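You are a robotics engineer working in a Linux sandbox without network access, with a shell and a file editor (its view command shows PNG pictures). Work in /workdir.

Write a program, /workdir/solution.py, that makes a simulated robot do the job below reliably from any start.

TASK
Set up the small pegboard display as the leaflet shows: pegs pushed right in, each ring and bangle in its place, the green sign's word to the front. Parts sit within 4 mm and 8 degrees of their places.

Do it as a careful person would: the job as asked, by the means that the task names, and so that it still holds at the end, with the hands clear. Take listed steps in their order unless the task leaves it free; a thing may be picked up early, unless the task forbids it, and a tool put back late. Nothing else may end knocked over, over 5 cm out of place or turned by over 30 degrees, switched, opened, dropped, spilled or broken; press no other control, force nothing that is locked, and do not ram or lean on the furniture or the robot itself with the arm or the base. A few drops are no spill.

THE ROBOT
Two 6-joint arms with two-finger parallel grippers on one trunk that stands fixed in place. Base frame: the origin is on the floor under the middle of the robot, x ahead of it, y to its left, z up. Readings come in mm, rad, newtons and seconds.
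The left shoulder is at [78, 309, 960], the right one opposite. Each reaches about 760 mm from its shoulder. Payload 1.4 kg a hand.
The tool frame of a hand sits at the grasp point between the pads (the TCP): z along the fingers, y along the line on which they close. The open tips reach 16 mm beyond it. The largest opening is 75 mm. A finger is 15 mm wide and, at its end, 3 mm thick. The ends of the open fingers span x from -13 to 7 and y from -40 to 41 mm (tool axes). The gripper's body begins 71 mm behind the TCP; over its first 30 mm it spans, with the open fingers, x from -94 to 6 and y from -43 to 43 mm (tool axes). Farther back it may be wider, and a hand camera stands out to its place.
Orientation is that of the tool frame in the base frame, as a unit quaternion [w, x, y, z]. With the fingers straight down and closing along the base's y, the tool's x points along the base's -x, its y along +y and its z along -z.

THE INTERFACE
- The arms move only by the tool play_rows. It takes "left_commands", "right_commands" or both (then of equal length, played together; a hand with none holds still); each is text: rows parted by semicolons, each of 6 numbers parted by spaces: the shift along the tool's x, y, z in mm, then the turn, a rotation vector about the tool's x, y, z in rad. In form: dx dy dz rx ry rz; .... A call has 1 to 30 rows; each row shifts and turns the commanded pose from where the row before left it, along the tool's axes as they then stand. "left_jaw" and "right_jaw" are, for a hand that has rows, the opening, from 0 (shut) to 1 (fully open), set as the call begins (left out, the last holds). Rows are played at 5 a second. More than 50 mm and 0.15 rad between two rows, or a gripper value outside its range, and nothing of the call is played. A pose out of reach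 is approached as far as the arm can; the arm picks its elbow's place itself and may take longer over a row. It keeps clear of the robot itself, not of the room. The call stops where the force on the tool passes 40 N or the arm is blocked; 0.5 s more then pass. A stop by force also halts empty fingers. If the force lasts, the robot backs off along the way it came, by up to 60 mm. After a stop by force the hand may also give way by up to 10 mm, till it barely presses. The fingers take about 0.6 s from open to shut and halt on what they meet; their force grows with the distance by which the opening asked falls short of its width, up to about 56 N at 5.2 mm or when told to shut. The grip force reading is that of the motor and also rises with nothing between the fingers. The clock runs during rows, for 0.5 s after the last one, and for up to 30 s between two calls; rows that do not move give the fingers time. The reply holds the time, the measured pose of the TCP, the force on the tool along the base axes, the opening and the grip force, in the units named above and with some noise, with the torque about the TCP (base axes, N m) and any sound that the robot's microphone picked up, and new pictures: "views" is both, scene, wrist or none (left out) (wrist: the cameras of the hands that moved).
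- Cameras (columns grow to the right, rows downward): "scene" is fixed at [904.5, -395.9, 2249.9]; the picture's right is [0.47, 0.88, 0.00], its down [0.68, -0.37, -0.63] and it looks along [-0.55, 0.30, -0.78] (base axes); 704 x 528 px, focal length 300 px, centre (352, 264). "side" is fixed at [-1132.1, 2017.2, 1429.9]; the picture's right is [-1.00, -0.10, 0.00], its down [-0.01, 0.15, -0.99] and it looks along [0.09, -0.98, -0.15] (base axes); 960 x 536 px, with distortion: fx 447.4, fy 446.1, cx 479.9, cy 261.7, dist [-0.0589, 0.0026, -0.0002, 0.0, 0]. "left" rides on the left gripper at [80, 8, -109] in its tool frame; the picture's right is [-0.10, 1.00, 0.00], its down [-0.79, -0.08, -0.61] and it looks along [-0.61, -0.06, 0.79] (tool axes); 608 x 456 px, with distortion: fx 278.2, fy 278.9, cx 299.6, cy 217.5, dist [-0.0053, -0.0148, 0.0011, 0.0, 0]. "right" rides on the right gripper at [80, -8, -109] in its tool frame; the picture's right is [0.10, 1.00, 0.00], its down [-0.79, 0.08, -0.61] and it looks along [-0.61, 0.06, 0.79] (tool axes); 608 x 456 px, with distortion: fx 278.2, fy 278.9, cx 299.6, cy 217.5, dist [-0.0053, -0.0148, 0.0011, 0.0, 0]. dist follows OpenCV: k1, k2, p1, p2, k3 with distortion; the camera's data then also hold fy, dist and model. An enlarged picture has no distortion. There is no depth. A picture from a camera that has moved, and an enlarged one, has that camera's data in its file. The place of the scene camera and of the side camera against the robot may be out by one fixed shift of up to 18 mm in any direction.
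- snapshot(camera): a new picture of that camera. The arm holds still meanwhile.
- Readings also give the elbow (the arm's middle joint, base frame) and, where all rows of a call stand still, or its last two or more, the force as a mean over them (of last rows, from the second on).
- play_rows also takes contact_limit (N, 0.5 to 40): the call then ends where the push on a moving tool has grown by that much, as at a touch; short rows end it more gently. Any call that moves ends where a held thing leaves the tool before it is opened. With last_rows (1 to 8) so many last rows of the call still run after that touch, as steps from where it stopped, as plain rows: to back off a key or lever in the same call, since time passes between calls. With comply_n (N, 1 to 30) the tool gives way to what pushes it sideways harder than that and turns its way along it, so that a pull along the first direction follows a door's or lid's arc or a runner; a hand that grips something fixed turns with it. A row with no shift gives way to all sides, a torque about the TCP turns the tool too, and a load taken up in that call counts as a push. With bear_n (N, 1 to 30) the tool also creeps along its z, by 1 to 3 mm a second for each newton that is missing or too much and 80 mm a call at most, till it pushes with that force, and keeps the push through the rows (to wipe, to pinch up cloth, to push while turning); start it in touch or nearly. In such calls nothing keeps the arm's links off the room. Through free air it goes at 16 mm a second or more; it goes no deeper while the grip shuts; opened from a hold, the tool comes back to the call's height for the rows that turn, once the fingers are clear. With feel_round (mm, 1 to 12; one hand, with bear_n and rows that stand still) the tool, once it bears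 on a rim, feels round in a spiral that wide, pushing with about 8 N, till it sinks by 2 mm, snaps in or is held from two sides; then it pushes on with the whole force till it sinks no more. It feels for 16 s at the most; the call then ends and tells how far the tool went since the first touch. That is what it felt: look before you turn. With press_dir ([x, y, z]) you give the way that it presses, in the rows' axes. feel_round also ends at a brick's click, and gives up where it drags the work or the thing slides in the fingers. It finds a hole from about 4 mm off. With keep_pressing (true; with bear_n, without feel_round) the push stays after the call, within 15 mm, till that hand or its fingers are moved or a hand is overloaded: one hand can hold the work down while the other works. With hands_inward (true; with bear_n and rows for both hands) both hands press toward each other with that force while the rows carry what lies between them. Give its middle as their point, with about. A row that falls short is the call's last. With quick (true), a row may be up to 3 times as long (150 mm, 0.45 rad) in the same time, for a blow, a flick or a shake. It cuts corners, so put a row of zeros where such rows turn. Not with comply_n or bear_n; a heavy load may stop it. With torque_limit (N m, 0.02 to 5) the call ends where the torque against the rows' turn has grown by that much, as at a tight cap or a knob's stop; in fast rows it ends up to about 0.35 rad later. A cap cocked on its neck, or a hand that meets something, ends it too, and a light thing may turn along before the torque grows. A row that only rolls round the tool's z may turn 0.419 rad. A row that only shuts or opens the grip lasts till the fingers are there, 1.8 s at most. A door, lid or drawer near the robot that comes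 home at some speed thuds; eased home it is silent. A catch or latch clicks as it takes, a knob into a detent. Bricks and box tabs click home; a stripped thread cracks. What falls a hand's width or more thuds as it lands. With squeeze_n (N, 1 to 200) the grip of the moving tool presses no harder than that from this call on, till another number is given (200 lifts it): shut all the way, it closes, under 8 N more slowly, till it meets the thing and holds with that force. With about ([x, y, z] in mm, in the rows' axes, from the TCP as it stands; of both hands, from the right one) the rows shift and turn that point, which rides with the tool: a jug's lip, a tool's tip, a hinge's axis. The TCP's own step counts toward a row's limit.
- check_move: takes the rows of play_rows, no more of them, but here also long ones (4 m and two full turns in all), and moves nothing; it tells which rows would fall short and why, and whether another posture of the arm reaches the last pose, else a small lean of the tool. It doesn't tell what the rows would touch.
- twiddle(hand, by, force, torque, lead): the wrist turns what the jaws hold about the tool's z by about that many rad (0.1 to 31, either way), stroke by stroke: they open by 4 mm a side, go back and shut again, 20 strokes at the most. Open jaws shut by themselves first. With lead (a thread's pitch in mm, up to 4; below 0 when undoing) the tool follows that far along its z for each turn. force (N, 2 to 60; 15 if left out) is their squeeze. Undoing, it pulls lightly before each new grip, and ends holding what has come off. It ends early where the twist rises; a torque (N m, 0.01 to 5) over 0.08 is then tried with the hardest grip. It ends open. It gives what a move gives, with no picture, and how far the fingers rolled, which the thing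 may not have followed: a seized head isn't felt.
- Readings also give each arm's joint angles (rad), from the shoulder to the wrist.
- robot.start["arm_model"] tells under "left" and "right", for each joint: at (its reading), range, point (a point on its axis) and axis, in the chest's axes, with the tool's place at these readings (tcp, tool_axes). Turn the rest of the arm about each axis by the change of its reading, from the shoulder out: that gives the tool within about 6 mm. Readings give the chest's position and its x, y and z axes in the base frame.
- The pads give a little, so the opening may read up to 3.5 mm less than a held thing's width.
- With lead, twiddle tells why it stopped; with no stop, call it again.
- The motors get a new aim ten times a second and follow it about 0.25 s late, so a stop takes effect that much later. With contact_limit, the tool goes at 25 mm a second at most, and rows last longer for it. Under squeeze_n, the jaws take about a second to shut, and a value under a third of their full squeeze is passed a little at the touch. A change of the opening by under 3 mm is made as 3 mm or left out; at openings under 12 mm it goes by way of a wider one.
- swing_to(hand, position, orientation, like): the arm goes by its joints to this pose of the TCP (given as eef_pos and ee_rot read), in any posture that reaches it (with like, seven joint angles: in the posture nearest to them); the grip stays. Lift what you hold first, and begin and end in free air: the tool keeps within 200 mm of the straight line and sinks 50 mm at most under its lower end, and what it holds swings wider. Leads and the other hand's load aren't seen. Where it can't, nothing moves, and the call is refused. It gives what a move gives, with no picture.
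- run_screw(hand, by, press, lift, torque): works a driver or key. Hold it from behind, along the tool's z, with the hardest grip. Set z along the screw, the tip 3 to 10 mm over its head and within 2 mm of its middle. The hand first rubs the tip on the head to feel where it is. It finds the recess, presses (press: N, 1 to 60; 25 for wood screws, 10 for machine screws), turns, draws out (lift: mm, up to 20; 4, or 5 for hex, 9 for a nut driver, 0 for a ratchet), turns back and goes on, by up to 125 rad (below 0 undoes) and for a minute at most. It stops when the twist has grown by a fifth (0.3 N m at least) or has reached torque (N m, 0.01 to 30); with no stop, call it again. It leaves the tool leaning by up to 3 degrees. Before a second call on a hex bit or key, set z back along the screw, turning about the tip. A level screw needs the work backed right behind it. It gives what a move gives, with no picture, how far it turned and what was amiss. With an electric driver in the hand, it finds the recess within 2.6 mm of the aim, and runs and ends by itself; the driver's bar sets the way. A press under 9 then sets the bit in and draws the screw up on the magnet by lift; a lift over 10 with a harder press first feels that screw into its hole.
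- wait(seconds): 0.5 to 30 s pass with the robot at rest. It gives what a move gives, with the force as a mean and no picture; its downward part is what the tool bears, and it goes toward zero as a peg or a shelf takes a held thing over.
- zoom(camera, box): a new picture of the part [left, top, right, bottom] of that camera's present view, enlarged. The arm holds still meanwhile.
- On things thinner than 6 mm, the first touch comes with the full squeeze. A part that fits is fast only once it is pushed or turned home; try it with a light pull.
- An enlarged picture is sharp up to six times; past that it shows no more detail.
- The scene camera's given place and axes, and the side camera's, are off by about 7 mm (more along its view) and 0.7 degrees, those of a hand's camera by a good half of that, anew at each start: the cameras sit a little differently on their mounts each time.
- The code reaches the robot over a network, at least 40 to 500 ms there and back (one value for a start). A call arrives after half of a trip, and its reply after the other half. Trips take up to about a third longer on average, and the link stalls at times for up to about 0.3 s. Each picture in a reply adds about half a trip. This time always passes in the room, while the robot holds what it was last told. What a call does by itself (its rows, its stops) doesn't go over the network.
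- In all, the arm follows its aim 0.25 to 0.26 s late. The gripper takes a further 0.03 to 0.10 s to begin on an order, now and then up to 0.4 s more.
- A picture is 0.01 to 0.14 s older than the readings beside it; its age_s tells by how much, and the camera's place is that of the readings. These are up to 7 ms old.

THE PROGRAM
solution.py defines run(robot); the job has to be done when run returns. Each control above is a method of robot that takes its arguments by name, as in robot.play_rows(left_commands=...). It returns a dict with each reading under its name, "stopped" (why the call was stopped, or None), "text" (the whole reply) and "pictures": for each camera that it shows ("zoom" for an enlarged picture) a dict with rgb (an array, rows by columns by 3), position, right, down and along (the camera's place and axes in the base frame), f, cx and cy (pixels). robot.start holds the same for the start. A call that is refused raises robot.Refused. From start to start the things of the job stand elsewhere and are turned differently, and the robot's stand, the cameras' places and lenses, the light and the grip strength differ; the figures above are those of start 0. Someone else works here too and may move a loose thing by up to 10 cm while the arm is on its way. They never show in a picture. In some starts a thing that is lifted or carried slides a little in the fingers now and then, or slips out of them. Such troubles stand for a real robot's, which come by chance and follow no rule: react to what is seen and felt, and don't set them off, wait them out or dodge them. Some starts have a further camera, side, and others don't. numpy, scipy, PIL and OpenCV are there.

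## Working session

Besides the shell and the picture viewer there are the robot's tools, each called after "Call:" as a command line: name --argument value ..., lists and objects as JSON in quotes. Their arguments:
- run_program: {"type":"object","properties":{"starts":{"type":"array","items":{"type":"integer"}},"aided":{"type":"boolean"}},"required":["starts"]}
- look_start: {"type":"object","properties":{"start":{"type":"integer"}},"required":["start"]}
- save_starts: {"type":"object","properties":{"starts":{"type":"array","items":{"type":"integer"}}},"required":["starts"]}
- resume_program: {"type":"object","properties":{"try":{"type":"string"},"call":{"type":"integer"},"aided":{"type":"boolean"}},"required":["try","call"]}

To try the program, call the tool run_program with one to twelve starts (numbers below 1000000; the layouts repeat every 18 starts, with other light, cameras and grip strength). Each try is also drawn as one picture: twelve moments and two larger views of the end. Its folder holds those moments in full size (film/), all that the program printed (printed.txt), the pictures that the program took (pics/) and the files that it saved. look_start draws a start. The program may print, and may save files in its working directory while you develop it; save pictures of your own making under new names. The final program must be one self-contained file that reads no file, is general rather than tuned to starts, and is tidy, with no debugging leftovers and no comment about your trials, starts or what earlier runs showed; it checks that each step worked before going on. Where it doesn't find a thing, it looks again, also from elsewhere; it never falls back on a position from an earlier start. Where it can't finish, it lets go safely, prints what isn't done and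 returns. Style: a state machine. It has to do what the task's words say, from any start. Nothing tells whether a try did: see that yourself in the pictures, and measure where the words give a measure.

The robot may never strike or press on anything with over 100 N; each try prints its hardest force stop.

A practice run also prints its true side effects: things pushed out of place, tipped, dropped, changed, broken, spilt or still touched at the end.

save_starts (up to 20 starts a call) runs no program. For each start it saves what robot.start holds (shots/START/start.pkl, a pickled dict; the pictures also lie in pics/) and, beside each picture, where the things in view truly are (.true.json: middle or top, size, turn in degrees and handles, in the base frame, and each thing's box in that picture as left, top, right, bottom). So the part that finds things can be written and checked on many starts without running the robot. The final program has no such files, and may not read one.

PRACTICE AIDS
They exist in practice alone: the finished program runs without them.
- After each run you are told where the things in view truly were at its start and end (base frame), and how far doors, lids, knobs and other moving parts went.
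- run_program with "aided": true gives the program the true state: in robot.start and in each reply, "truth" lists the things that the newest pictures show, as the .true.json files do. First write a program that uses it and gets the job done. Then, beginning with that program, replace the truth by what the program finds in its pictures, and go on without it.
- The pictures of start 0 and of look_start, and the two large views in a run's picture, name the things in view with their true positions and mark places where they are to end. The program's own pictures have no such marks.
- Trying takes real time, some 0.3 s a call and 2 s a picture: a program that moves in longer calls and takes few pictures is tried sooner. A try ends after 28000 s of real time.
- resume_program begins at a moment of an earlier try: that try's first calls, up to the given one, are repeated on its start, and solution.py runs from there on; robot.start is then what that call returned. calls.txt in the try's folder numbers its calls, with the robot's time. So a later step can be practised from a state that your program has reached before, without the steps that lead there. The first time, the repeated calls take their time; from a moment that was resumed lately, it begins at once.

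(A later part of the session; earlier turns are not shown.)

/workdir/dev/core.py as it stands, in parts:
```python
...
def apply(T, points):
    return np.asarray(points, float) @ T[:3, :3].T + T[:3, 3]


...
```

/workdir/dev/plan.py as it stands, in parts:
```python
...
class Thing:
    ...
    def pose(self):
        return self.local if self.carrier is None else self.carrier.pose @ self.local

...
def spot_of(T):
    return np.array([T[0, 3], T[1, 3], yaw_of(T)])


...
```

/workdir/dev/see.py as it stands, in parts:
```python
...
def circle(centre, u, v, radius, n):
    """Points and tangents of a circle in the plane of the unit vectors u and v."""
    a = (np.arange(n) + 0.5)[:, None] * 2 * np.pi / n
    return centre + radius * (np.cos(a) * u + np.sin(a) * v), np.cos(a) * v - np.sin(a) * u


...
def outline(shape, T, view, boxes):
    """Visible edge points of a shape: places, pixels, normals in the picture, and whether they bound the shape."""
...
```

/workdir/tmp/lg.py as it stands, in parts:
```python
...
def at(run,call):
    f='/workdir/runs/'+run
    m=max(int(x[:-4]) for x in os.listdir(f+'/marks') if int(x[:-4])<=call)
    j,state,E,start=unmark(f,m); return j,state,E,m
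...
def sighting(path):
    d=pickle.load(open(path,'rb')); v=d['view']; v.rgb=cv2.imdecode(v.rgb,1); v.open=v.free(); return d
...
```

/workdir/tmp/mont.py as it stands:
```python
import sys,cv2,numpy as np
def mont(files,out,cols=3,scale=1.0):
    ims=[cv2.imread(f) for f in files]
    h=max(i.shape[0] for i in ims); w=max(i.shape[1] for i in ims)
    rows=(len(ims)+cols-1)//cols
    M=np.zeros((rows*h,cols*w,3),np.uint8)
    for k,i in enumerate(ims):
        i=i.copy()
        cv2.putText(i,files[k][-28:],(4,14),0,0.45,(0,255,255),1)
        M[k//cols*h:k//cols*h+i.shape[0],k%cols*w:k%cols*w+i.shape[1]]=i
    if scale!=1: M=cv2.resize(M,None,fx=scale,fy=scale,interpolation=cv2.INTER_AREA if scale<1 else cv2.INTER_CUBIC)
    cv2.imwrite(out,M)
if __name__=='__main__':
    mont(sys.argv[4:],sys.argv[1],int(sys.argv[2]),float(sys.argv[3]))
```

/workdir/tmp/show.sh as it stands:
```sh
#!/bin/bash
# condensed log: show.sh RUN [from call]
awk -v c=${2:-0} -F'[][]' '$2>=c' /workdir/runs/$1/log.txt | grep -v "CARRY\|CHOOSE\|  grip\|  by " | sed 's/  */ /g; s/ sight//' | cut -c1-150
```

View /workdir/tmp/m.png

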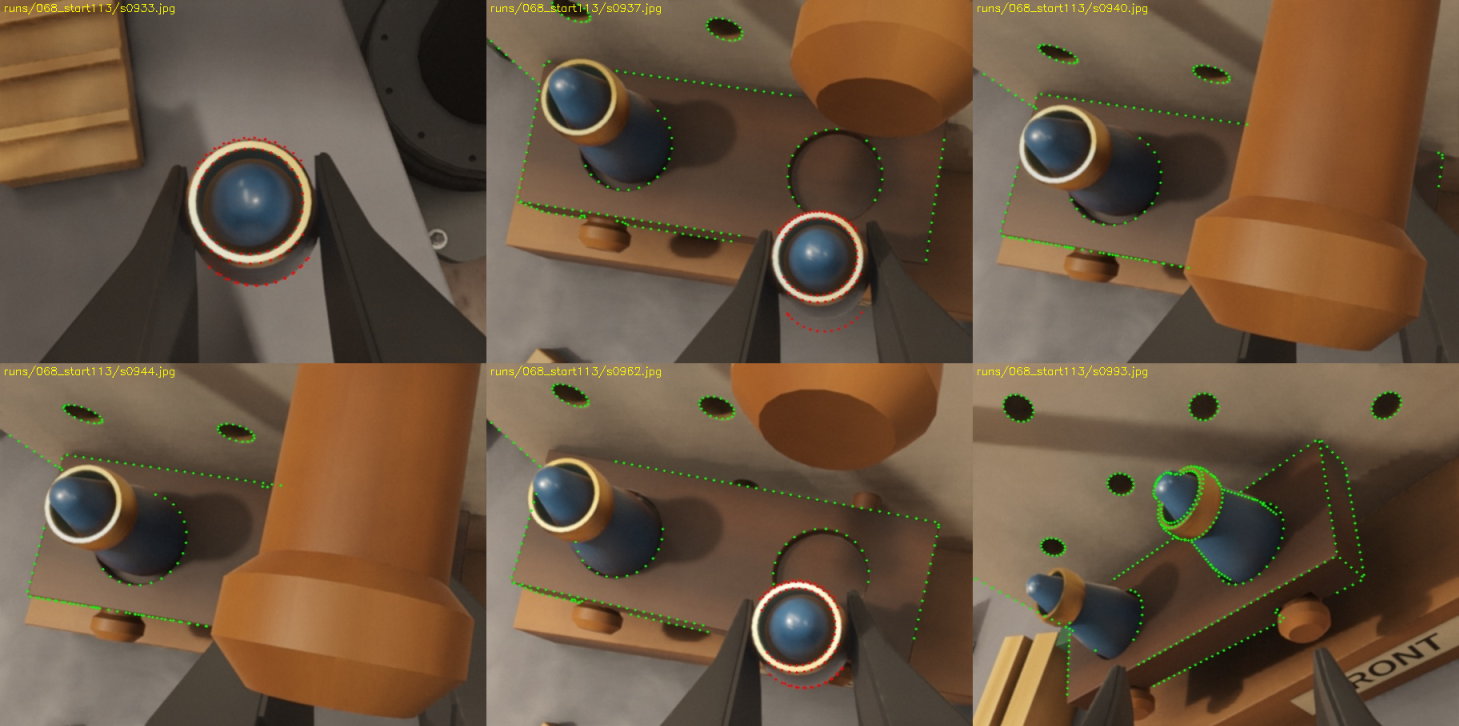

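```bash
cd /workdir; cat dev/see.py; cat dev/dbg.py
```

```text
from cal import *
#BEGIN


# ---------------------------------------------------------------- shapes of the parts

def circle(centre, u, v, radius, n):
    """Points and tangents of a circle in the plane of the unit vectors u and v."""
    a = (np.arange(n) + 0.5)[:, None] * 2 * np.pi / n
    return centre + radius * (np.cos(a) * u + np.sin(a) * v), np.cos(a) * v - np.sin(a) * u


class Block:
    """A box about its middle, less some boxes (middle, half size) and bores (middle, axis, radius, half length)."""

    def __init__(self, size, cuts=(), bores=(), spacing=4.0):
        self.half, self.bores = np.array(size) / 2, bores
        self.cuts = [(np.array(c, float), np.array(h, float)) for c, h in cuts]
        points, tangents = [], []
        for middle, half in [(np.zeros(3), self.half)] + self.cuts:
            low, high = np.maximum(middle - half, -self.half), np.minimum(middle + half, self.half)
            for k, (along, u, v) in enumerate(np.roll(np.eye(3), -k, 0) for k in range(3)):
                n = max(3, int((high - low)[k] / spacing))
                line = (low[k] + (high - low)[k] * (np.arange(n) + 0.5) / n)[:, None] * along
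                for corner in (a * u + b * v for a in (low, high) for b in (low, high)):
                    around = sum(self.inside(line + corner + 0.2 * (a * u + b * v)) * 1 for a in (-1, 1) for b in (-1, 1))
                    points.append((line + corner)[around % 2 == 1])
                    tangents.append(np.tile(along, (len(points[-1]), 1)))
        for middle, axis, radius, length in bores:
            along, u, v = np.roll(np.eye(3), -axis, 0)
            for end in (-1, 1):
                if abs(middle[axis] + end * length) >= self.half[axis]:
                    centre = np.array(middle) * (1 - along) + end * along * self.half
                    for found, part in zip((points, tangents), circle(centre, u, v, radius, 12 + int(radius))):
                        found.append(part)
        self.points, self.tangents = np.vstack(points), np.vstack(tangents)

    def inside(self, p):
        solid = np.all(np.abs(p) < self.half, -1)
        for middle, half in self.cuts:
            solid &= np.any(np.abs(p - middle) > half, -1)
        candidates = p[solid]
        kept = np.ones(len(candidates), bool)
        for middle, axis, radius, length in self.bores:
            d = (candidates - middle) ** 2
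            kept &= (d[:, axis] > length ** 2) | (d.sum(1) - d[:, axis] > radius ** 2)
        solid[solid] = kept
        return solid

    def edges(self, eye):
        return self.points, self.tangents, np.ones(len(self.points), bool)


class Turned:
    """A body turned about z, from its outline of (radius, z) with z rising; it may have a bore."""

    def __init__(self, outline, bore=0.0, creases=()):
        self.r, self.z = np.array(outline, float).T
        self.bore, self.half = bore, np.array([self.r.max(), self.r.max(), self.z.max()])
        rims = list(outline) + ([(bore, self.z[0]), (bore, self.z[-1])] if bore else [])
        circles = [circle([0, 0, z], np.eye(3)[0], np.eye(3)[1], r, min(int(4 + 4 * r), 28 + int(r))) for r, z in rims]
        self.points, self.tangents = (np.vstack(part) for part in zip(*circles))
        self.sharp = np.concatenate([[k in creases or k >= len(outline)] * len(c[0]) for k, c in enumerate(circles)])

    def inside(self, p):
        r = np.hypot(p[..., 0], p[..., 1])
        return (r < np.interp(p[..., 2], self.z, self.r, 0, 0)) & (r > self.bore)

    def edges(self, eye):
        z = np.arange(self.z[0] + 0.4, self.z[-1], 1.5)
        r = np.interp(z, self.z, self.r)
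        slope = (np.interp(z + 0.05, self.z, self.r) - r) / 0.05
        c = (r - slope * (z - eye[2])) / max(np.hypot(eye[0], eye[1]), 1e-6)
        z, r, slope, c = (np.tile(v[np.abs(c) < 1], 2) for v in (z, r, slope, c))
        a = np.arctan2(eye[1], eye[0]) + np.arccos(c) * np.repeat([-1, 1], len(c) // 2)
        points = np.c_[r * np.cos(a), r * np.sin(a), z]
        tangents = unit(np.c_[slope * np.cos(a), slope * np.sin(a), np.ones(len(a))])
        return np.vstack([self.points, points]), np.vstack([self.tangents, tangents]), np.r_[self.sharp, z > 1e9]


HOLES = {(row, column): np.array([0.0, 90.0 - 45 * column, 82.5 - 45 * row]) for row in range(4) for column in range(5)}
FOOT = Block((125, 300, 34), [((8.25, 0, 17), (9.4, 130.7, 28))], spacing=5.0)
BOARD = Block((18, 260, 235), bores=[(h, 0, 5.0, 10) for h in HOLES.values()], spacing=4.0)
SHELF = Block((50, 140, 17), [((0, y, -8.5), (30, 7.7, 7)) for y in (-45, 45)],
              [((0, y, 8.5), 2, 15.8, 4) for y in (-36, 36)], 3.0)
SIGN = Block((31.5, 140, 44.6), [((0, 0, -22.3), (9.8, 80, 14))], spacing=3.0)
PEG = Turned([(6.3, -39), (9, -36), (9, -32), (7, -30.2), (7, 21.3), (4.9, 21.5), (4.9, 37.4), (3.6, 38.8)], 0, (0, 1, 2))
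CONE = Turned([(12.5, -24), (13.9, -22.6), (13.9, -13.5), (4.35, 22), (1.2, 24)], 0, (0,))
RING = Turned([(10.6, -4.5), (11.4, -2.2), (11.4, 2.2), (10.6, 4.5)], 9.0, (3, 0))
RINGED = Turned([(12.5, -24), (13.9, -22.6), (13.9, -13.5), (8.8, 5.4), (10.6, 5.5), (11.4, 7.8), (11.4, 12.2), (10.6, 14.5),
                 (9, 14.55), (6.35, 14.6), (4.35, 22), (1.2, 24)], 0, (0, 4, 7, 8))
BANGLE = Turned([(34.45, -8), (36.15, -4.3), (37.25, -1.2), (37.25, 1.2), (36.15, 4.3), (34.45, 8)], 31.65, (0, 5))


# ---------------------------------------------------------------- fitting a shape to pictures

def tint(rgb):
    """Brightness, redness and blueness, as logarithms."""
    r, g, b = np.moveaxis(np.log(np.asarray(rgb, np.float32) + 8), -1, 0)
    return np.stack([(r + g + b) / 3, r - g, b - g], -1)


# Hue and its tolerance in degrees, least and greatest saturation, against the grey of the mat.
COLOURS = {"foot": (-58, 14, 0.36, 0.8), "board": (-60, 22, 0.09, 0.27), "peg": (-51, 9, 0.36, 0.85),
           "pine": (-63, 12, 0.25, 0.7), "shelf": (-39, 12, 0.2, 0.55), "cone": (146, 18, 0.22, 2.0),
           "gold": (-62, 14, 0.15, 0.8), "orange": (-61, 12, 0.55, 3.0), "pink": (22, 16, 0.25, 3.0),
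           "purple": (58, 16, 0.3, 3.0), "teal": (-175, 16, 0.3, 3.0), "green": (-148, 18, 0.15, 2.0)}


def likeness(tints, colour):
    """How well tints match a colour, from 0 to 1; None stands for any colour."""
    if colour is None:
        return np.ones(tints.shape[:-1])
    hue, tolerance, least, most = COLOURS[colour]
    off = wrap(np.arctan2(tints[..., 2], tints[..., 1]) - np.radians(hue)) / np.radians(tolerance)
    saturation = np.maximum(np.hypot(tints[..., 1], tints[..., 2]), 1e-3)
    return 1 / (1 + off ** 4) / (1 + (least / saturation) ** 8) / (1 + (saturation / most) ** 8)


def balance(views):
    """Takes each camera's grey from the mat."""
    grid = ground(220, 700, -350, 250, 6, TABLE)
    for arm in {v.arm for v in views}:
        tints = np.vstack([tint(v.sample(v.rgb, grid))[v.sample(v.open, grid) > 250] for v in views if v.arm is arm])
        bins, counts = np.unique((tints[:, 1:] / 0.04).round(), axis=0, return_counts=True)
        arm.grey = np.median(tints[np.abs(tints[:, 1:] - 0.04 * bins[counts.argmax()]).max(1) < 0.06], 0)


def hidden(eye, points, boxes):
    return np.any([box.hides(eye, points) for box in boxes] + [np.zeros(len(points), bool)], 0)


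def outline(shape, T, view, boxes):
    """Visible edge points of a shape: places, pixels, normals in the picture, and whether they bound the shape."""
    eye = apply(inv(T), view.eye)
    points, tangents, sharp = shape.edges(eye)
    world = apply(T, points)
    pixels = view.project(world)
    keep = np.all((pixels > 3) & (pixels < view.size - 4), 1) & ~hidden(view.eye, world, boxes)
    keep[keep] = view.open[tuple(pixels[keep].astype(int).T[::-1])] > 0
    back = unit(eye - points)
    keep &= np.linalg.norm(np.cross(back, tangents), axis=1) > 0.25
    points, tangents, sharp, back = points[keep], tangents[keep], sharp[keep], back[keep]
    across = unit(np.cross(back, tangents))
    steps = np.geomspace(0.4, 2 * shape.half.max(), 16)[:, None, None]
    front = np.array([shape.inside(points + s * 0.2 * across + steps * back).any(0) for s in (-1, 1)])
    behind = np.array([shape.inside(points + s * 0.2 * across - np.r_[0 * steps[:1], steps] * back).any(0) for s in (-1, 1)])
    body = front | behind
    bound = body[0] != body[1]
    keep = bound | (sharp & ~front.all(0) & body[0])
    across *= np.where(body[1] & bound, -1, 1)[:, None]
    points, across, tangents = points[keep], across[keep], tangents[keep]
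    pixels = view.project(apply(T, points))
    along = unit(view.project(apply(T, points + 0.1 * tangents)) - pixels)
    normals = along[:, ::-1] * [1, -1]
    normals *= np.sign((normals * (view.project(apply(T, points + 0.1 * across)) - pixels)).sum(1))[:, None]
    return points, pixels, normals, bound[keep]


def edge_candidates(view, colour, pixels, normals, bound, reach):
    """The edges on each normal within the reach: offsets (px), strengths, and how well they suit the colour."""
    step = max(0.7, reach / 28)
    s = np.arange(-int(reach / step) - 4, int(reach / step) + 5) * step
    image = view.blurred(step * 0.7)
    lines = 0
    for side in (-1.2 * step, 0, 1.2 * step):
        at = ((pixels + side * normals[:, ::-1] * [1, -1])[:, None] + s[:, None] * normals[:, None]).astype(np.float32)
        lines = lines + cv2.remap(image, at[..., 0], at[..., 1], cv2.INTER_LINEAR, borderMode=cv2.BORDER_REPLICATE) / 3
    change = np.linalg.norm(lines[:, 2:] - lines[:, :-2], axis=-1)
    tints = tint(lines) - view.arm.grey
    like = likeness(tints, colour)
    if colour == "board":
        # In strong light the board looks white.
        like = np.maximum(like, 0.7 * (((tints[..., 0] > 0.33) & (np.abs(tints[..., 1:]).max(-1) < 0.1)) | (lines.min(-1) > 215)))
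    peak, before, after = change[:, 3:-3], change[:, 2:-4], change[:, 4:-2]
    offsets = s[4:-4] + step * 0.5 * (before - after) / np.minimum(before + after - 2 * peak, -1e-6) * (peak >= before) * (peak > after)
    inner, outer = np.maximum(like[:, :-8], like[:, 2:-6]), like[:, 8:]
    if colour == "cone":
        # The glossy cone mirrors the room along its outline and shows its own colour only farther in.
        deep = (0.6 * pixels + 0.4 * pixels.mean(0))[None].astype(np.float32)
        deep = tint(cv2.remap(image, deep[..., 0], deep[..., 1], cv2.INTER_LINEAR)) - view.arm.grey
        inner = np.maximum(inner, 0.8 * np.percentile(likeness(deep, colour), 75))
    belongs = np.where(bound[:, None], 0.3 * inner + 0.7 * np.clip(inner - outer, 0, 1), 0.6 * np.maximum(inner, outer))
    contrast = peak / (lines[:, 4:-4].mean(-1) + 40)
    return offsets, contrast ** 2 / (contrast ** 2 + 0.07 ** 2) * (peak >= before) * (peak > after), belongs + 0.03


class Fit:
    """A fitted pose, how many points of its outline were in view, and the shares of them that the pictures bear out:
    by an edge of the thing's colour (support), and by any edge at all."""

    def __init__(self, T, seen, support, edges):
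        self.pose, self.seen, self.support, self.edges = T, seen, support, edges
        self.merit = 0.4 * support + 0.6 * edges


def fit(shape, colour, start, views, freedom, reach=6.0, boxes=(), frame=None, blind=False):
    """Moves a shape from its starting pose until its edges lie on those of the pictures; a blind fit takes any edge.

    freedom: standard deviations (mm, degrees) of the pose along and about the axes of the frame.
    A seventh unknown lets the whole outline swell or shrink, as bright parts of a picture spill over dark ones."""
    frame = start if frame is None else frame
    prior = np.diag(1 / np.r_[freedom[:3], np.radians(freedom[3:]), 0.4] ** 2)
    axes, T, total = frame[:3, :3], start, np.zeros(6)
    for search in (reach, reach / 2, min(reach / 4, 1.5), 0.0):
        pivot = apply(T @ inv(start), frame[:3, 3])
        rows, candidates = [], []
        for view in views:
            points, pixels, normals, bound = outline(shape, T, view, boxes)
            if len(points) < 5:
                continue
            world = apply(T, points)
            slope = np.stack([((view.project(world + 0.1 * a) - pixels) * normals).sum(1) / 0.1 for a in np.eye(3)], 1)
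            scale = np.median(np.linalg.norm(slope, axis=1))
            grain = max(0.8, 0.14 * scale)
            wide = max(search * scale, 4 * grain)
            offsets, edge, belongs = edge_candidates(view, colour, pixels, normals, bound, wide)
            plain, suited = edge * np.where(bound, 0.33, 0.6)[:, None], edge * belongs
            best = np.argsort(-(plain if blind else suited + 0.01 * edge), 1)[:, :5]
            rows.append(np.c_[slope @ axes, np.cross(world - pivot, slope) @ axes, bound] / grain)
            candidates.append([np.take_along_axis(values, best, 1) for values in (offsets / grain, plain, suited)]
                              + [np.full((len(points), 1), wide / grain)])
        if not rows:
            return Fit(start, 0, 0.0, 0.0)
        J = np.vstack(rows)
        offsets, plain, suited, wide = (np.vstack(part) for part in zip(*candidates))
        step = np.zeros(7)
        for narrow in np.geomspace(0.5, 0.18, 10):
            sigma = np.maximum(wide * narrow, 0.9)
            weight = (plain if blind else suited) * np.exp(-0.5 * ((offsets - (J @ step)[:, None]) / sigma) ** 2)
            share = weight / (weight.sum(1, keepdims=True) + 0.12)
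            w = share.sum(1) / sigma[:, 0] ** 2 / 4
            aim = (share * offsets).sum(1) / (share.sum(1) + 1e-9)
            step = np.linalg.solve(J.T @ (J * w[:, None]) + prior, J.T @ (w * aim) - prior @ np.r_[total, 0])
        total += step[:6]
        T = pose(rot(axes @ step[3:6]), pivot + axes @ step[:3]) @ pose(p=-pivot) @ T
    near = np.abs(offsets - (J @ step)[:, None]) < 2
    return Fit(T, len(J), *(float(np.mean((strength * near).max(1) > 0.2)) for strength in (suited, plain)))


def careful_fit(shape, colour, start, views, freedom, reach, boxes, frame, variants):
    """A fit that, unless it is beyond doubt, is weighed against blind ones and against those from varied poses."""
    def fitted(T, search, blind=False):
        return fit(shape, colour, T, views, freedom, search, boxes, T @ inv(start) @ frame, blind)

    def worth(f):
        moves = np.linalg.norm(f.pose[:3, 3] - start[:3, 3])
        return f.merit + 0.03 * (f is first) - 0.03 * min(moves / reach, 2) - (f.seen < 0.6 * first.seen)

    first = fitted(start, reach)
    if first.merit > 0.93 or not first.seen:
        return first
    rivals = [first, fitted(start, 2.0, True), fitted(first.pose, 1.0, True), fitted(start, reach, True)]
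    best = max(rivals, key=worth)
    if best.merit < 0.93:
        rivals += [fitted(T, 4.0, first.support < 0.6) for T in variants(best)]
    return max(rivals, key=worth)
"development only: logs, marks and resumes"
import os; os.environ["OMP_NUM_THREADS"]=os.environ["OPENBLAS_NUM_THREADS"]="1"
import sys,os,time,pickle,traceback,json,glob; sys.path.insert(0,'/workdir/tmp')
import core,see,find,plan,act,job
from job import *
from rec import Rec
cv2.setNumThreads(1)
G=type('G',(),dict(E=None,robot=None,job=None,t0=time.time(),pic=0,stop=None,fits=[]))
SAVE_SIGHTS=True
NAME={'foot':'display foot','board':'small pegboard','shelf':'ring shelf','peg':'display peg','cone':'ring cone','ring':'wide band ring','bangle':'resin bangle','sign':'header sign'}
def _lost(s,thing): Trouble.__init__(s,'the %s is not where it was'%getattr(thing,'kind','?')); s.thing=thing
Lost.__init__=_lost
def P(*a):
    with open('log.txt','a') as f: print('[%d]'%G.robot.n,*a,file=f)
def truth_of(thing,T=None):
    T=thing.pose if T is None else T
    c=[t for t in (G.robot.truth or []) if t['name']==NAME[thing.family] and 'centre' in t]
    if not c or G.E is None: return None
    p=apply(G.E,T[:3,3]); t=min(c,key=lambda t:np.linalg.norm(p-t['centre']))
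    return t,p-t['centre']
def align(bench):
    src=[];dst=[]; G.E=np.eye(4)
    f=truth_of(bench.foot)
    if f is None: G.E=None; return
    G.E=pose(p=-f[1])
    for it in range(3):
        src=[];dst=[]
        for th in bench.things:
            r=truth_of(th)
            if r is not None and np.linalg.norm(r[1])<(16,6,3)[it] and th.kind!='board': src.append(th.pose[:3,3]); dst.append(r[0]['centre'])
        if len(src)<3: return
        src=np.array(src);dst=np.array(dst); a=src-src.mean(0); b=dst-dst.mean(0)
        R=turn('z',np.degrees(np.arctan2((a[:,0]*b[:,1]-a[:,1]*b[:,0]).sum(),(a[:,:2]*b[:,:2]).sum())))
        G.E=pose(p=dst.mean(0)*[1,1,0])@R@pose(p=-src.mean(0)*[1,1,0])
    P('aligned',len(src),np.abs(apply(G.E,src)-dst).max(0))
_fit=see.careful_fit
def fit_(*a,**k):
    f=_fit(*a,**k); G.fits=G.fits[-8:]+[(f,a[:8])]; return f
act.careful_fit=fit_
_sight=act.sight
def sight_(bench,thing,views,*a,**k):
    T0=thing.pose; G.fits=[]; ok=_sight(bench,thing,views,*a,**k); f,args=min(G.fits,key=lambda x:np.abs(x[0].pose-thing.pose).sum()); r=truth_of(thing,f.pose); v=views[-1]
    fr=thing.holder.pose if thing.holder else np.eye(4)
    d=fr[:3,:3].T@(f.pose[:3,3]-T0[:3,3]); w=np.degrees(fr[:3,:3].T@log(f.pose[:3,:3]@T0[:3,:3].T))
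    P('  sight',thing.kind,'held' if thing.holder else '','' if ok else 'FAILED','sup %.2f/%.2f n %d'%(f.support,f.edges,f.seen),'d',d.round(1),w.round(1),'' if r is None else 'err %s'%r[1].round(1))
    if not hasattr(v,'im'): v.im=v.rgb[...,::-1].copy(); v.no=G.robot.n
    p,px,n,b=outline(args[0],f.pose,v,args[6] if len(args)>6 else ())
    for u in px: cv2.circle(v.im,(int(u[0]*8),int(u[1]*8)),8,(0,0,255) if thing.holder else (0,255,0),-1,cv2.LINE_AA,3)
    cv2.imwrite('s%04d.jpg'%v.no,v.im)
    if SAVE_SIGHTS:
        import copy,types
        w=copy.copy(v); w.arm=types.SimpleNamespace(grey=v.arm.grey,name=v.arm.name); w.blurs={}; del w.im
        w.rgb=cv2.imencode('.png',v.rgb,[cv2.IMWRITE_PNG_COMPRESSION,1])[1]; w.open=cv2.imencode('.png',v.open)[1]
        os.makedirs('sights',exist_ok=True)
        pickle.dump(dict(view=w,kind=thing.kind,args=args[:3]+(None,)+args[4:],pose=f.pose,held=bool(thing.holder),truth=r and r[0],E=G.E),open('sights/%d_%s.pkl'%(v.no,thing.kind),'wb'))
    return ok
act.sight=job.sight=sight_
_sunk=act.sunk
def sunk_(peg,view,place):
    r=_sunk(peg,view,place); P('  sunk %.1f'%r,apply(inv(place),apply(peg.pose,(0,0,38.8)))-[0,0,21.5],'tilt',np.degrees(inv(place)[:2,:3]@peg.pose[:3,2]).round(1)); return r
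act.sunk=sunk_
_settle=Arm.settle
def settle_(s,*a,**k):
    n=G.robot.n; r=_settle(s,*a,**k); P('  settle %.2f in %d'%(r,G.robot.n-n)); return r
Arm.settle=settle_
_take=Arm.take
def take_(s,r):
    x=[l for l in r['text'].split('\n') if l.strip() and not l.startswith(('clock','left_','right_','chest','head','truth')) and 'joints allow' not in l]
    if r['stopped'] or x: P('  !',s.name,r['stopped'],' '.join(x)[:300])
    return _take(s,r)
Arm.take=take_
_grip=Arm.grip
def grip_(s,gap,*a,**k):
    _grip(s,gap,*a,**k)
    if gap==0: P('  grip',s.name,s.gap)
Arm.grip=grip_
def ALL(t): return GRIPS[t.family]+RIGHTING.get(t.family,[])
def statics(j): return (j.bench.clutter+[a.postures for a in j.arms]) if j.bench else []
def mark(j,state):
    if j.bench is None: return
    st=statics(j)
    if not os.path.exists('static.pkl'): pickle.dump((st,G.robot.start),open('static.pkl','wb'))
    class Pk(pickle.Pickler):
        def persistent_id(s,o):
            if o is G.robot: return 'robot'
            for k,x in enumerate(st):
                if o is x: return k
    for a in j.arms: a.reply=None
    os.makedirs('marks',exist_ok=True)
    f='marks/%d.pkl'%G.robot.n
    if not os.path.exists(f): Pk(open(f,'wb')).dump((j,state,G.E))
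def unmark(folder,call,robot=None):
    st,start=pickle.load(open(folder+'/static.pkl','rb'))
    class U(pickle.Unpickler):
        def persistent_load(s,o): return robot if o=='robot' else st[o]
    j,state,E=U(open('%s/marks/%d.pkl'%(folder,call),'rb')).load()
    same=lambda t,g:next((h for h in ALL(t) if g is not None and np.allclose(h.pose,g.pose) and h.places==g.places),g)
    for t in j.bench.things: t.shape=KINDS[t.kind][0]; t.grip=same(t,t.grip)
    if j.meeting and j.step and j.meeting[1]: j.meeting[1]=same(j.step.thing,j.meeting[1])
    j.visits=getattr(j,'visits',Counter())
    return j,state,E,start
_enter=Job.enter
def enter_(j,state):
    mark(j,state); t=time.process_time()
    if G.stop and G.stop(j,state): return None
    P(state.name,j.step.thing.kind if j.step else '','%.0fs'%(time.time()-G.t0))
    n=_enter(j,state)
    if n is State.RECOVER: P('  TROUBLE',j.trouble,[f.name for f in traceback.extract_tb(j.trouble.__traceback__)][1:]); j.trouble.__traceback__=None
    if state is State.SURVEY and j.bench: align(j.bench); P('foot',spot_of(j.bench.foot.pose))
    th=j.step.thing if j.step else None
    if state is State.INSPECT: P('  inspect',' '.join('%s %.1f/%.0f'%(s.thing.kind,*s.misfit()) for s in j.steps if s.placed))
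    if state is State.PICK and th.holder: P('  by',th.holder.name,ALL(th).index(th.grip))
    if state is State.CHECK: P('  misfit %.1f mm %.1f deg'%j.step.misfit(),(inv(j.step.host.pose)@th.pose-j.step.local)[:3,3])
    if state is State.SLIDE: P('  foot',spot_of(j.bench.foot.pose),'goal',j.course[-1])
    return n
Job.enter=enter_
def begin(robot,stop=None):
    G.robot=Rec(robot); G.stop=stop; G.job=Job(G.robot)
    try: G.job.run()
    finally: G.robot.save()
def resume(robot,folder,call,stop=None,before=None):
    G.robot=Rec(robot); G.stop=stop
    G.job,state,G.E,G.robot.start=unmark('/workdir/runs/'+folder,call,G.robot); G.robot.n=call
    if before: state=before(G.job) or state
    try: G.job.run(state)
    finally: G.robot.save()
```

```bash
cd /workdir; grep -h "sight cone held" runs/06[1-8]_*/log.txt | sed 's/  */ /g' | awk '{print}' | python -c "
import sys,re,numpy as np
R=[]
for l in sys.stdin:
    m=re.findall(r'\[([^\]]*)\]',l)
    if len(m)<4 or 'FAILED' in l: continue
    R.append(np.r_[[float(x) for x in m[1].split()],[float(x) for x in m[2].split()],[float(x) for x in m[3].split()]])
R=np.array(R); print(len(R)); np.set_printoptions(precision=1,suppress=True)
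print(np.percentile(np.abs(R),[50,80,90,95,99],axis=0))
print((np.abs(R[:,4])>2.5).sum())
"; for f in runs/06[1-8]_*/log.txt; do grep -H "sight cone held" $f | sed 's/  */ /g' | python -c "
import sys,re
for l in sys.stdin:
    m=re.findall(r'\[([^\]]*)\]',l)
    if 'FAILED' in l: continue
    if abs(float(m[2].split()[1]))>2.5: print(l.strip()[5:].replace('/log.txt:',' ').replace('sight cone held',''))
"; done
```

```text
336
[[0.3 0.1 0.4 0.2 0.5 0.1 0.9 0.7 0.8]
 [0.6 0.4 0.9 0.4 1.2 0.3 1.7 1.3 1.6]
 [0.9 0.6 1.2 0.6 1.8 0.5 2.2 1.6 2.1]
 [1.3 0.7 1.5 0.8 2.9 0.6 2.4 2.  2.5]
 [2.1 1.1 2.2 1.6 6.3 1.3 3.1 2.5 3.6]]
20
061_start55 [1452]  sup 0.86/0.86 n 134 d [-0.8 0.5 0.8] [ 0.5 2.9 -0.4] err [2. 1.4 0. ]
061_start56 [772]  sup 0.89/0.89 n 90 d [ 2. -0.3 -1.2] [0.8 3.8 0.4] err [1.2 1. 3.8]
061_start58 [943]  sup 0.96/0.96 n 54 d [0.1 0. 0.6] [0.2 2.6 0.1] err [ 1. -1. 0.7]
064_start64 [126]  sup 0.93/0.93 n 85 d [-0.4 0.1 1.9] [-0.1 -2.9 0.2] err [ 3.5 -0.2 -0.8]
064_start70 [995]  sup 0.94/0.94 n 67 d [-0.5 0.4 0.8] [-0.1 7.3 0.1] err [1.7 2.2 0.6]
064_start71 [729]  sup 0.18/1.00 n 74 d [ 1.8 -0.1 -1.9] [-0.2 -6.4 0.1] err [-2.3 -1.4 1.4]
068_start113 [835]  sup 0.96/0.96 n 71 d [ 1.6 -0.2 -1.6] [-0.6 -6.3 0.3] err [-2.4 -2.5 2.1]
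068_start113 [937]  sup 0.82/0.82 n 83 d [-0.6 -0.2 -1.7] [-0.3 -5.9 -0.2] err [-1.1 -2. 2.9]
068_start113 [958]  sup 0.85/0.85 n 84 d [-0.1 -0. 1. ] [-1. 3. -1.2] err [-2. -3.5 1.8]
068_start113 [962]  sup 0.77/0.77 n 90 d [ 0.1 -0.2 1.1] [0.3 2.8 0.4] err [-1. -2.3 1.3]
068_start115 [90]  sup 0.31/0.99 n 75 d [ 0.9 0.1 -1.5] [-0.5 -7.1 0.2] err [-2.9 -0.1 1.9]
068_start115 [848]  sup 0.94/0.99 n 71 d [-0.8 0.1 0.6] [ 0.1 5.7 -0.1] err [-1. 0.2 0.9]
068_start116 [103]  sup 0.91/0.92 n 87 d [ 1. 0.1 -1.2] [ 0.1 -6. -0.1] err [0.2 1.3 0.6]
068_start116 [895]  sup 0.74/0.74 n 77 d [ 1.1 0.6 -0.1] [1.6 2.9 1.2] err [0.8 0.2 2.2]
068_start116 [936]  sup 0.81/0.81 n 89 d [0.8 0.1 0.8] [-0.7 3.1 -0.6] err [ 0.9 -0.2 1.9]
068_start117 [757]  sup 0.91/0.99 n 68 d [ 0.7 0. -0.9] [-0.4 -6.2 0.3] err [-0.1 -0.1 1.1]
068_start117 [858]  sup 0.91/0.91 n 89 d [ 2. -0.2 -0.5] [0.7 5.8 0.5] err [1.4 0.4 5.3]
068_start118 [421]  sup 1.00/1.00 n 74 d [ 1.9 -0.2 -1.7] [-0.2 -6. 0.1] err [-2.6 -0.1 1. ]
068_start120 [135]  sup 0.26/0.91 n 69 d [-0.6 0.6 -0. ] [ 0.4 3.7 -0.4] err [1.7 1. 1.8]
068_start120 [138]  sup 0.99/0.99 n 70 d [ 0.8 -0. -0.4] [ 0.1 -2.9 -0.1] err [-1.8 1.6 1.6]
```

```bash
cd /workdir; cat > tmp/c1.py <<'E'
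from lg import *
np.set_printoptions(precision=1,suppress=True)
ims=[]
for run,c in [('068_start113',835),('068_start113',937),('068_start118',421),('068_start117',858),('068_start116',103),('068_start115',848)]:
    d=sighting('/workdir/runs/%s/sights/%d_cone.pkl'%(run,c)); v=d['view']; shape,col,T,_,play,reach,boxes,frame=d['args']
    f=fit(shape,col,T,[v],play,reach,boxes,frame); b=fit(shape,col,T,[v],play,2.0,boxes,frame,True)
    print(run,c,'first %.2f %.2f'%(f.support,f.edges),'blind %.2f %.2f'%(b.support,b.edges),(inv(T)@f.pose)[:3,3], 'truth',apply(d['E'],T[:3,3])-d['truth']['centre'],apply(d['E'],d['pose'][:3,3])-d['truth']['centre'])
    for S in (T,d['pose']):
        im=np.clip(255*(v.rgb[...,::-1]/255.)**0.6,0,255).astype(np.uint8).copy()
        p,px,n,bb=outline(shape,S,v,boxes); c0=px.mean(0); h=np.ptp(px,axis=0).max()*0.8; k=360/(2*h)
        im=cv2.warpAffine(im,np.array([[k,0,180-k*c0[0]],[0,k,180-k*c0[1]]]),(360,360))
        for u in (px-c0)*k+180: cv2.circle(im,(int(u[0]*8),int(u[1]*8)),8,(0,0,255),-1,cv2.LINE_AA,3)
        ims.append(im)
cv2.imwrite('/workdir/tmp/m.png',np.vstack([np.hstack(ims[k:k+4]) for k in (0,4,8)]))
E
cd tmp; python c1.py
```

```text
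068_start113 835 first 0.12 1.00 blind 0.12 1.00 [-0.  -0.  -0.2] truth [-1.5 -0.5  1.5] [-2.4 -2.5  2.1]
068_start113 937 first 0.68 0.68 blind 0.68 0.68 [-0.2 -0.1 -0.6] truth [ 0.3 -1.3  2.1] [-1.1 -2.   2.9]
068_start118 421 first 0.08 0.97 blind 0.14 1.00 [-0.4 -0.1 -0.2] truth [-1.   1.7  0.4] [-2.6 -0.1  1. ]
068_start117 858 first 0.85 0.85 blind 0.86 0.86 [-1.1  0.   0.9] truth [ 0.5 -0.6  3.7] [1.4 0.4 5.3]
068_start116 103 first 0.06 0.98 blind 0.07 0.99 [-0.1  0.   0. ] truth [-0.3 -0.2  0.4] [0.2 1.3 0.6]
068_start115 848 first 0.03 0.99 blind 0.01 0.97 [-0.6 -0.   0.5] truth [-1.4 -0.7  1.1] [-1.   0.2  0.9]
```

View /workdir/tmp/m.png

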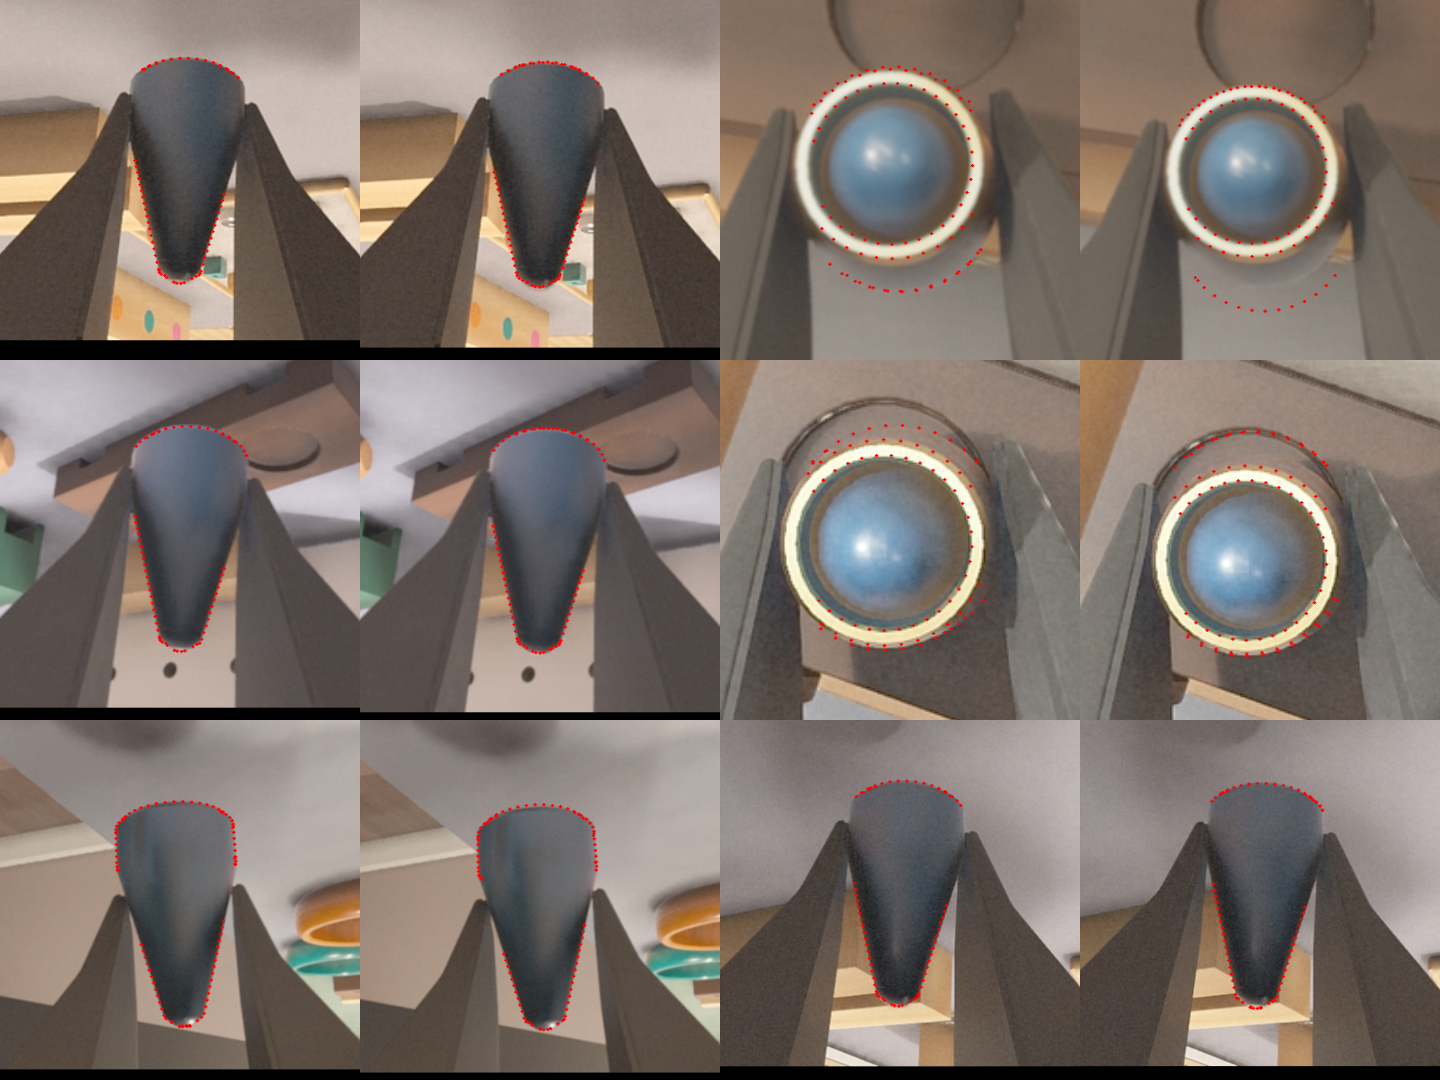

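```bash
cd /workdir; bash tmp/show.sh 068_start114 0 | grep -v "settle\| sup " | head -40;  bash tmp/show.sh 068_start114 1200 | grep -v settle | tail -32; cat runs/068_start114/printed.txt
```

```text
[0] SURVEY 0s
[76] aligned 15 [0.71 0.8 1.41]
[76] foot [484.3 47.98 8.21]
[76] PREPARE 330s
[76] SLIDE board 421s
[93] foot [491.63 73.49 15.59] goal [492. 77.98 16. ]
[93] PREPARE board 454s
[93] PICK board 456s
[110] PLACE board 492s
[140] CHECK board 572s
[142] misfit 0.6 mm 0.1 deg [-0.12 0.09 -0.54]
[142] PICK peg 573s
[158] HAND_OVER peg 597s
[176] PLACE peg 628s
[196] sunk 0.8 [ 3.49 2.22 -0.94] tilt [ 0.8 -1. ]
[204] sunk 1.3 [-0.05 0.11 1.78] tilt [-1.1 -0.1]
[215] sunk 5.3 [ 1.98 -0.16 4.34] tilt [0.4 0. ]
[218] sunk 12.3 [ 1.64 -0.22 11.78] tilt [-0.4 -0.3]
[220] PRESS peg 700s
[227] CHECK peg 709s
[229] misfit 1.3 mm 1.7 deg [-0.83 -0.18 -0.96]
[229] PICK peg 711s
[245] HAND_OVER peg 731s
[262] PLACE peg 759s
[276] sunk 4.8 [ 1.3 -0.09 4.02] tilt [0.7 0.1]
[279] sunk 13.3 [ 1.21 -0.03 12.82] tilt [-0.3 -0.1]
[281] PRESS peg 791s
[292] CHECK peg 802s
[294] misfit 1.2 mm 2.3 deg [-0.54 0.17 -1.07]
[294] PICK peg 803s
[309] HAND_OVER peg 830s
[328] PLACE peg 859s
[345] sunk 4.8 [ 0.41 -0.15 4.71] tilt [0.1 0. ]
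[348] sunk 13.8 [ 0.28 -0.15 13.91] tilt [0.1 0.6]
[350] PRESS peg 896s
[358] CHECK peg 906s
[360] misfit 1.2 mm 2.4 deg [ 0.02 0.35 -1.16]
[360] PICK peg 907s
[375] HAND_OVER peg 928s
[392] PLACE peg 957s
[1203] CHECK purple 2025s
[1205] board sup 0.54/0.91 n 65 d [-1. -1.1 0.1] [-0. -0.1 0. ] err [-0.5 0. -0.1]
[1205] purple sup 0.67/0.93 n 191 d [ 0. -0.2 -0.5] [ 0.6 -2.2 0. ] err [-1.1 0.3 0.9]
[1205] misfit 0.6 mm 2.3 deg [-0.02 -0.22 -0.54]
[1205] PICK sign 2027s
[1209] sign FAILED sup 0.00/0.37 n 93 d [-23.9 4.1 -0.9] [ 0. -0. -0.1] 
[1209] sign sup 0.53/0.63 n 126 d [13.7 15.4 -0.5] [-0.1 -0.3 -1.1] 
[1209] PICK sign 2033s
[1209] TROUBLE no hand can take the sign ['pick']
[1209] RECOVER sign 2034s
[1210] PICK sign 2035s
[1210] TROUBLE no hand can take the sign ['pick']
[1210] RECOVER sign 2036s
[1210] PICK sign 2036s
[1210] TROUBLE no hand can take the sign ['pick']
[1210] RECOVER sign 2036s
[1210] PICK sign 2036s
[1210] TROUBLE no hand can take the sign ['pick']
[1210] RECOVER sign 2037s
[1210] PICK sign 2037s
[1210] TROUBLE no hand can take the sign ['pick']
[1210] RECOVER sign 2038s
pick: no hand can take the sign
pick: no hand can take the sign
pick: no hand can take the sign
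pick: no hand can take the sign
pick: no hand can take the sign
```

```bash
cd /workdir; bash tmp/show.sh 068_start118 0 | grep -v "settle\| sup " | head -90; cat runs/068_start118/printed.txt
```

```text
[0] SURVEY 0s
[76] aligned 15 [1.04 0.6 1.66]
[76] foot [ 661.08 -51.16 -174.16]
[76] PREPARE 391s
[76] PICK ring 450s
[91] PLACE ring 495s
[116] PREPARE ring 524s
[116] PICK cone 524s
[137] ! right stopped in row 9 (right hand): the held thing left the tool; the commanded pose is now the measured one stopped in row 9 (right hand): t
[137] TROUBLE the right arm was held up ['pick', 'withdraw', 'move']
[137] RECOVER cone 548s
[139] SEARCH cone 549s
[151] PREPARE cone 567s
[151] PICK orange 567s
[166] PLACE orange 586s
[192] TROUBLE the orange is not where it was ['place']
[192] RECOVER orange 612s
[192] SEARCH orange 612s
[201] PREPARE orange 626s
[201] PICK pink 626s
[216] PLACE pink 645s
[239] PREPARE pink 667s
[239] PICK purple 667s
[253] PLACE purple 682s
[276] PREPARE purple 704s
[276] PICK purple 704s
[293] PLACE purple 725s
[312] PREPARE purple 747s
[312] PICK ring 747s
[331] PLACE ring 773s
[359] PREPARE ring 801s
[359] SLIDE board 801s
[381] foot [ 664.87 -90.33 -157.01] goal [ 564. -181.16 -44. ]
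[381] PREPARE board 825s
[381] SLIDE board 826s
[397] ! right stopped in row 3 (right hand): the held thing left the tool; the commanded pose is now the measured one stopped in row 3 (right hand): t
[402] foot [ 654.81 -93.9 -139.1 ] goal [ 564. -181.16 -44. ]
[402] PREPARE board 845s
[402] PICK cone 858s
[418] PLACE cone 888s
[441] PREPARE cone 911s
[441] SLIDE board 911s
[469] foot [ 648.47 -118.75 -77.24] goal [ 556. -188.9 -44. ]
[469] PREPARE board 940s
[469] SLIDE board 941s
[497] foot [ 557.21 -190.01 -44.77] goal [ 556. -188.9 -44. ]
[497] PREPARE board 983s
[497] PICK board 983s
[514] HAND_OVER board 1016s
[532] PLACE board 1065s
[561] CHECK board 1132s
[563] misfit 0.6 mm 0.2 deg [-0.34 0.12 -0.51]
[563] PICK peg 1133s
[578] HAND_OVER peg 1149s
[596] PLACE peg 1174s
[614] sunk 7.3 [1.48 0.11 6.37] tilt [ 0.4 -0.1]
[617] sunk 15.3 [ 1.07 0.25 16.68] tilt [ 0.5 -0.2]
[619] PRESS peg 1205s
[627] CHECK peg 1213s
[629] misfit 1.1 mm 1.9 deg [-0.62 -0.13 -0.92]
[629] PICK peg 1214s
[649] HAND_OVER peg 1236s
[667] PLACE peg 1262s
[689] sunk 4.3 [1.27 0.18 3.45] tilt [-0.5 -0. ]
[692] sunk 14.3 [ 2.38 0.23 12.63] tilt [0.4 0.1]
[694] PRESS peg 1298s
[702] CHECK peg 1306s
[704] misfit 4.6 mm 1.2 deg [-4.6 0.42 -0.43]
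[704] PRESS peg 1307s
[715] CHECK peg 1318s
[717] misfit 1.1 mm 1.7 deg [-0.82 -0.13 -0.71]
[717] PICK peg 1320s
[742] HAND_OVER peg 1346s
[760] PLACE peg 1371s
[779] sunk 1.8 [ 0.1 -0.18 1.79] tilt [ 0.4 -0.8]
[789] sunk 3.3 [-0.08 -0.04 3.51] tilt [ 0.6 -0.7]
[792] sunk 10.8 [ 0.35 0.34 10.5 ] tilt [ 0.5 -0.1]
[795] sunk 15.3 [-0.04 0.35 17.59] tilt [0.1 0.1]
[797] PRESS peg 1431s
[807] CHECK peg 1440s
[809] misfit 1.4 mm 2.5 deg [ 0.25 -0.54 -1.26]
[809] PICK peg 1441s
[834] HAND_OVER peg 1466s
[852] PLACE peg 1492s
[871] sunk 6.8 [-0.25 -0.13 7.19] tilt [-0.2 -0.1]
[874] sunk 13.8 [-0.88 -0.1 17.72] tilt [-0.1 0. ]
[876] PRESS peg 1530s
[883] CHECK peg 1538s
[885] misfit 1.2 mm 1.8 deg [ 0.53 -0.39 -0.98]
[885] PICK peg 1540s
pick: the right arm was held up
place: the orange is not where it was
the peg is off by 4.6 mm and 1 degrees
pick: no hand can take the cone
pick: no hand can take the cone
pick: no hand can take the cone
pick: no hand can take the cone
```

```bash
cd /workdir; bash tmp/show.sh 068_start118 116 | head -24; bash tmp/show.sh 068_start118 180 | head -16; python tmp/mont.py tmp/m.png 3 0.8 runs/068_start114/s1209.jpg $(ls runs/068_start114/pics/*.png | sort -V | tail -2) runs/068_start118/s01{2,3}*.jpg runs/068_start118/s0192.jpg; python - <<'E'
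import sys; sys.path.insert(0,'/workdir/tmp')
from lg import *
np.set_printoptions(precision=1,suppress=True)
for c in (76,1205,1209):
    j,state,E,m=at('068_start114',c); print(m,state,spot_of(j.bench.sign.pose),j.bench.sign.pose[2,3],spot_of(j.bench.foot.pose))
E
```

```text
[116] ring sup 0.94/0.94 n 138 d [ 1. -0.7 0.2] [ 0.2 -0.2 0. ] err [-0. 0.7 0.7]
[116] PREPARE ring 524s
[116] PICK cone 524s
[120] cone sup 1.00/1.00 n 54 d [ 1.1 -0.1 -0.3] [-0.1 0. -0. ] err [ 1.3 0.4 -0.1]
[123] cone sup 0.97/0.93 n 107 d [-0.7 0.7 0.1] [-0.2 0.1 -0.1] err [0.7 1.1 0. ]
[134] settle 2.97 in 10
[137] ! right stopped in row 9 (right hand): the held thing left the tool; the commanded pose is now the measured one stopped in row 9 (right hand): t
[137] TROUBLE the right arm was held up ['pick', 'withdraw', 'move']
[137] RECOVER cone 548s
[139] SEARCH cone 549s
[151] PREPARE cone 567s
[151] PICK orange 567s
[155] orange sup 0.53/0.77 n 243 d [-0. -0.2 -0.8] [-0.5 0.1 0.6] err [ 0.2 -0.7 0.8]
[158] orange sup 0.56/0.84 n 226 d [-0.2 1.1 -0.5] [-0.6 -0.3 0.2] err [-0. 0.4 0.4]
[161] settle 0.61 in 2
[166] orange held sup 0.48/0.79 n 161 d [ 0.9 1.6 -2.8] [ 4.8 -1.2 -0.1] err [0.2 0.9 0.6]
[166] PLACE orange 586s
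[169] orange held sup 0.52/0.87 n 165 d [-0.1 -0.1 0.2] [ 0.2 -0. -0.1] err [ 0.2 0.4 -0.1]
[172] orange held sup 0.44/0.78 n 162 d [ 0.1 0.2 -0.3] [-0.1 0. 0. ] err [-0.2 0.7 0.4]
[174] settle 0.96 in 2
[176] orange held sup 0.46/0.82 n 162 d [ 0.1 0.1 -0.3] [-0.2 0.1 -0.1] err [0.2 1. 0.5]
[183] settle 0.33 in 6
[186] settle 0.74 in 3
[192] orange FAILED sup 0.39/0.67 n 232 d [ 0. 0. -0.] [ 0.1 -0. -0. ] err [-0.3 0. 0.6]
[183] settle 0.33 in 6
[186] settle 0.74 in 3
[192] orange FAILED sup 0.39/0.67 n 232 d [ 0. 0. -0.] [ 0.1 -0. -0. ] err [-0.3 0. 0.6]
[192] orange FAILED sup 0.38/0.68 n 234 d [-0. -0. 0.] [-0.1 0.1 0.6] err [-0.3 0. 0.7]
[192] TROUBLE the orange is not where it was ['place']
[192] RECOVER orange 612s
[192] SEARCH orange 612s
[201] PREPARE orange 626s
[201] PICK pink 626s
[205] pink sup 0.79/0.74 n 216 d [ 0.7 -0.3 -1.7] [-0.7 -0.2 -0.3] err [-1.4 98.3 -0. ]
[208] pink sup 0.85/0.77 n 212 d [-0.4 0.2 -0. ] [-0.2 -0. -0.1] err [-1.8 98.6 -0. ]
[211] settle 0.58 in 2
[216] pink held sup 0.71/0.80 n 146 d [-1.3 1.3 -3.9] [ 8.2 -0.1 -1.3] err [-5.7 98.7 61.3]
[216] PLACE pink 645s
[219] pink held sup 0.68/0.79 n 145 d [ 0.2 0.2 -0.4] [ 0.2 -0. 0.1] err [133.1 -9.6 63.6]
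[222] pink held sup 0.70/0.74 n 145 d [-0.2 -0.1 0.3] [ 0.1 0.1 -0.2] err [137.3 -10. 26.4]
76 State.PREPARE [428.  277.1  91. ] 761.9029245748167 [484.3  48.    8.2]
1205 State.CHOOSE [428.  277.1  91. ] 761.9029245748167 [484.1  80.6  16.4]
1209 State.PICK [441.7 292.5  89.9] 761.4149475692681 [484.1  80.6  16.4][ WARN:0@0.041] global loadsave.cpp:275 findDecoder imread_('runs/068_start118/s013*.jpg'): can't open/read file: check file path/integrity
Traceback (most recent call last):
  File "/workdir/tmp/mont.py", line 14, in <module>
    mont(sys.argv[4:],sys.argv[1],int(sys.argv[2]),float(sys.argv[3]))
    ~~~~^^^^^^^^^^^^^^^^^^^^^^^^^^^^^^^^^^^^^^^^^^^^^^^^^^^^^^^^^^^^^^
  File "/workdir/tmp/mont.py", line 4, in mont
    h=max(i.shape[0] for i in ims); w=max(i.shape[1] for i in ims)
  File "/workdir/tmp/mont.py", line 4, in <genexpr>
    h=max(i.shape[0] for i in ims); w=max(i.shape[1] for i in ims)
          ^^^^^^^
AttributeError: 'NoneType' object has no attribute 'shape'
```

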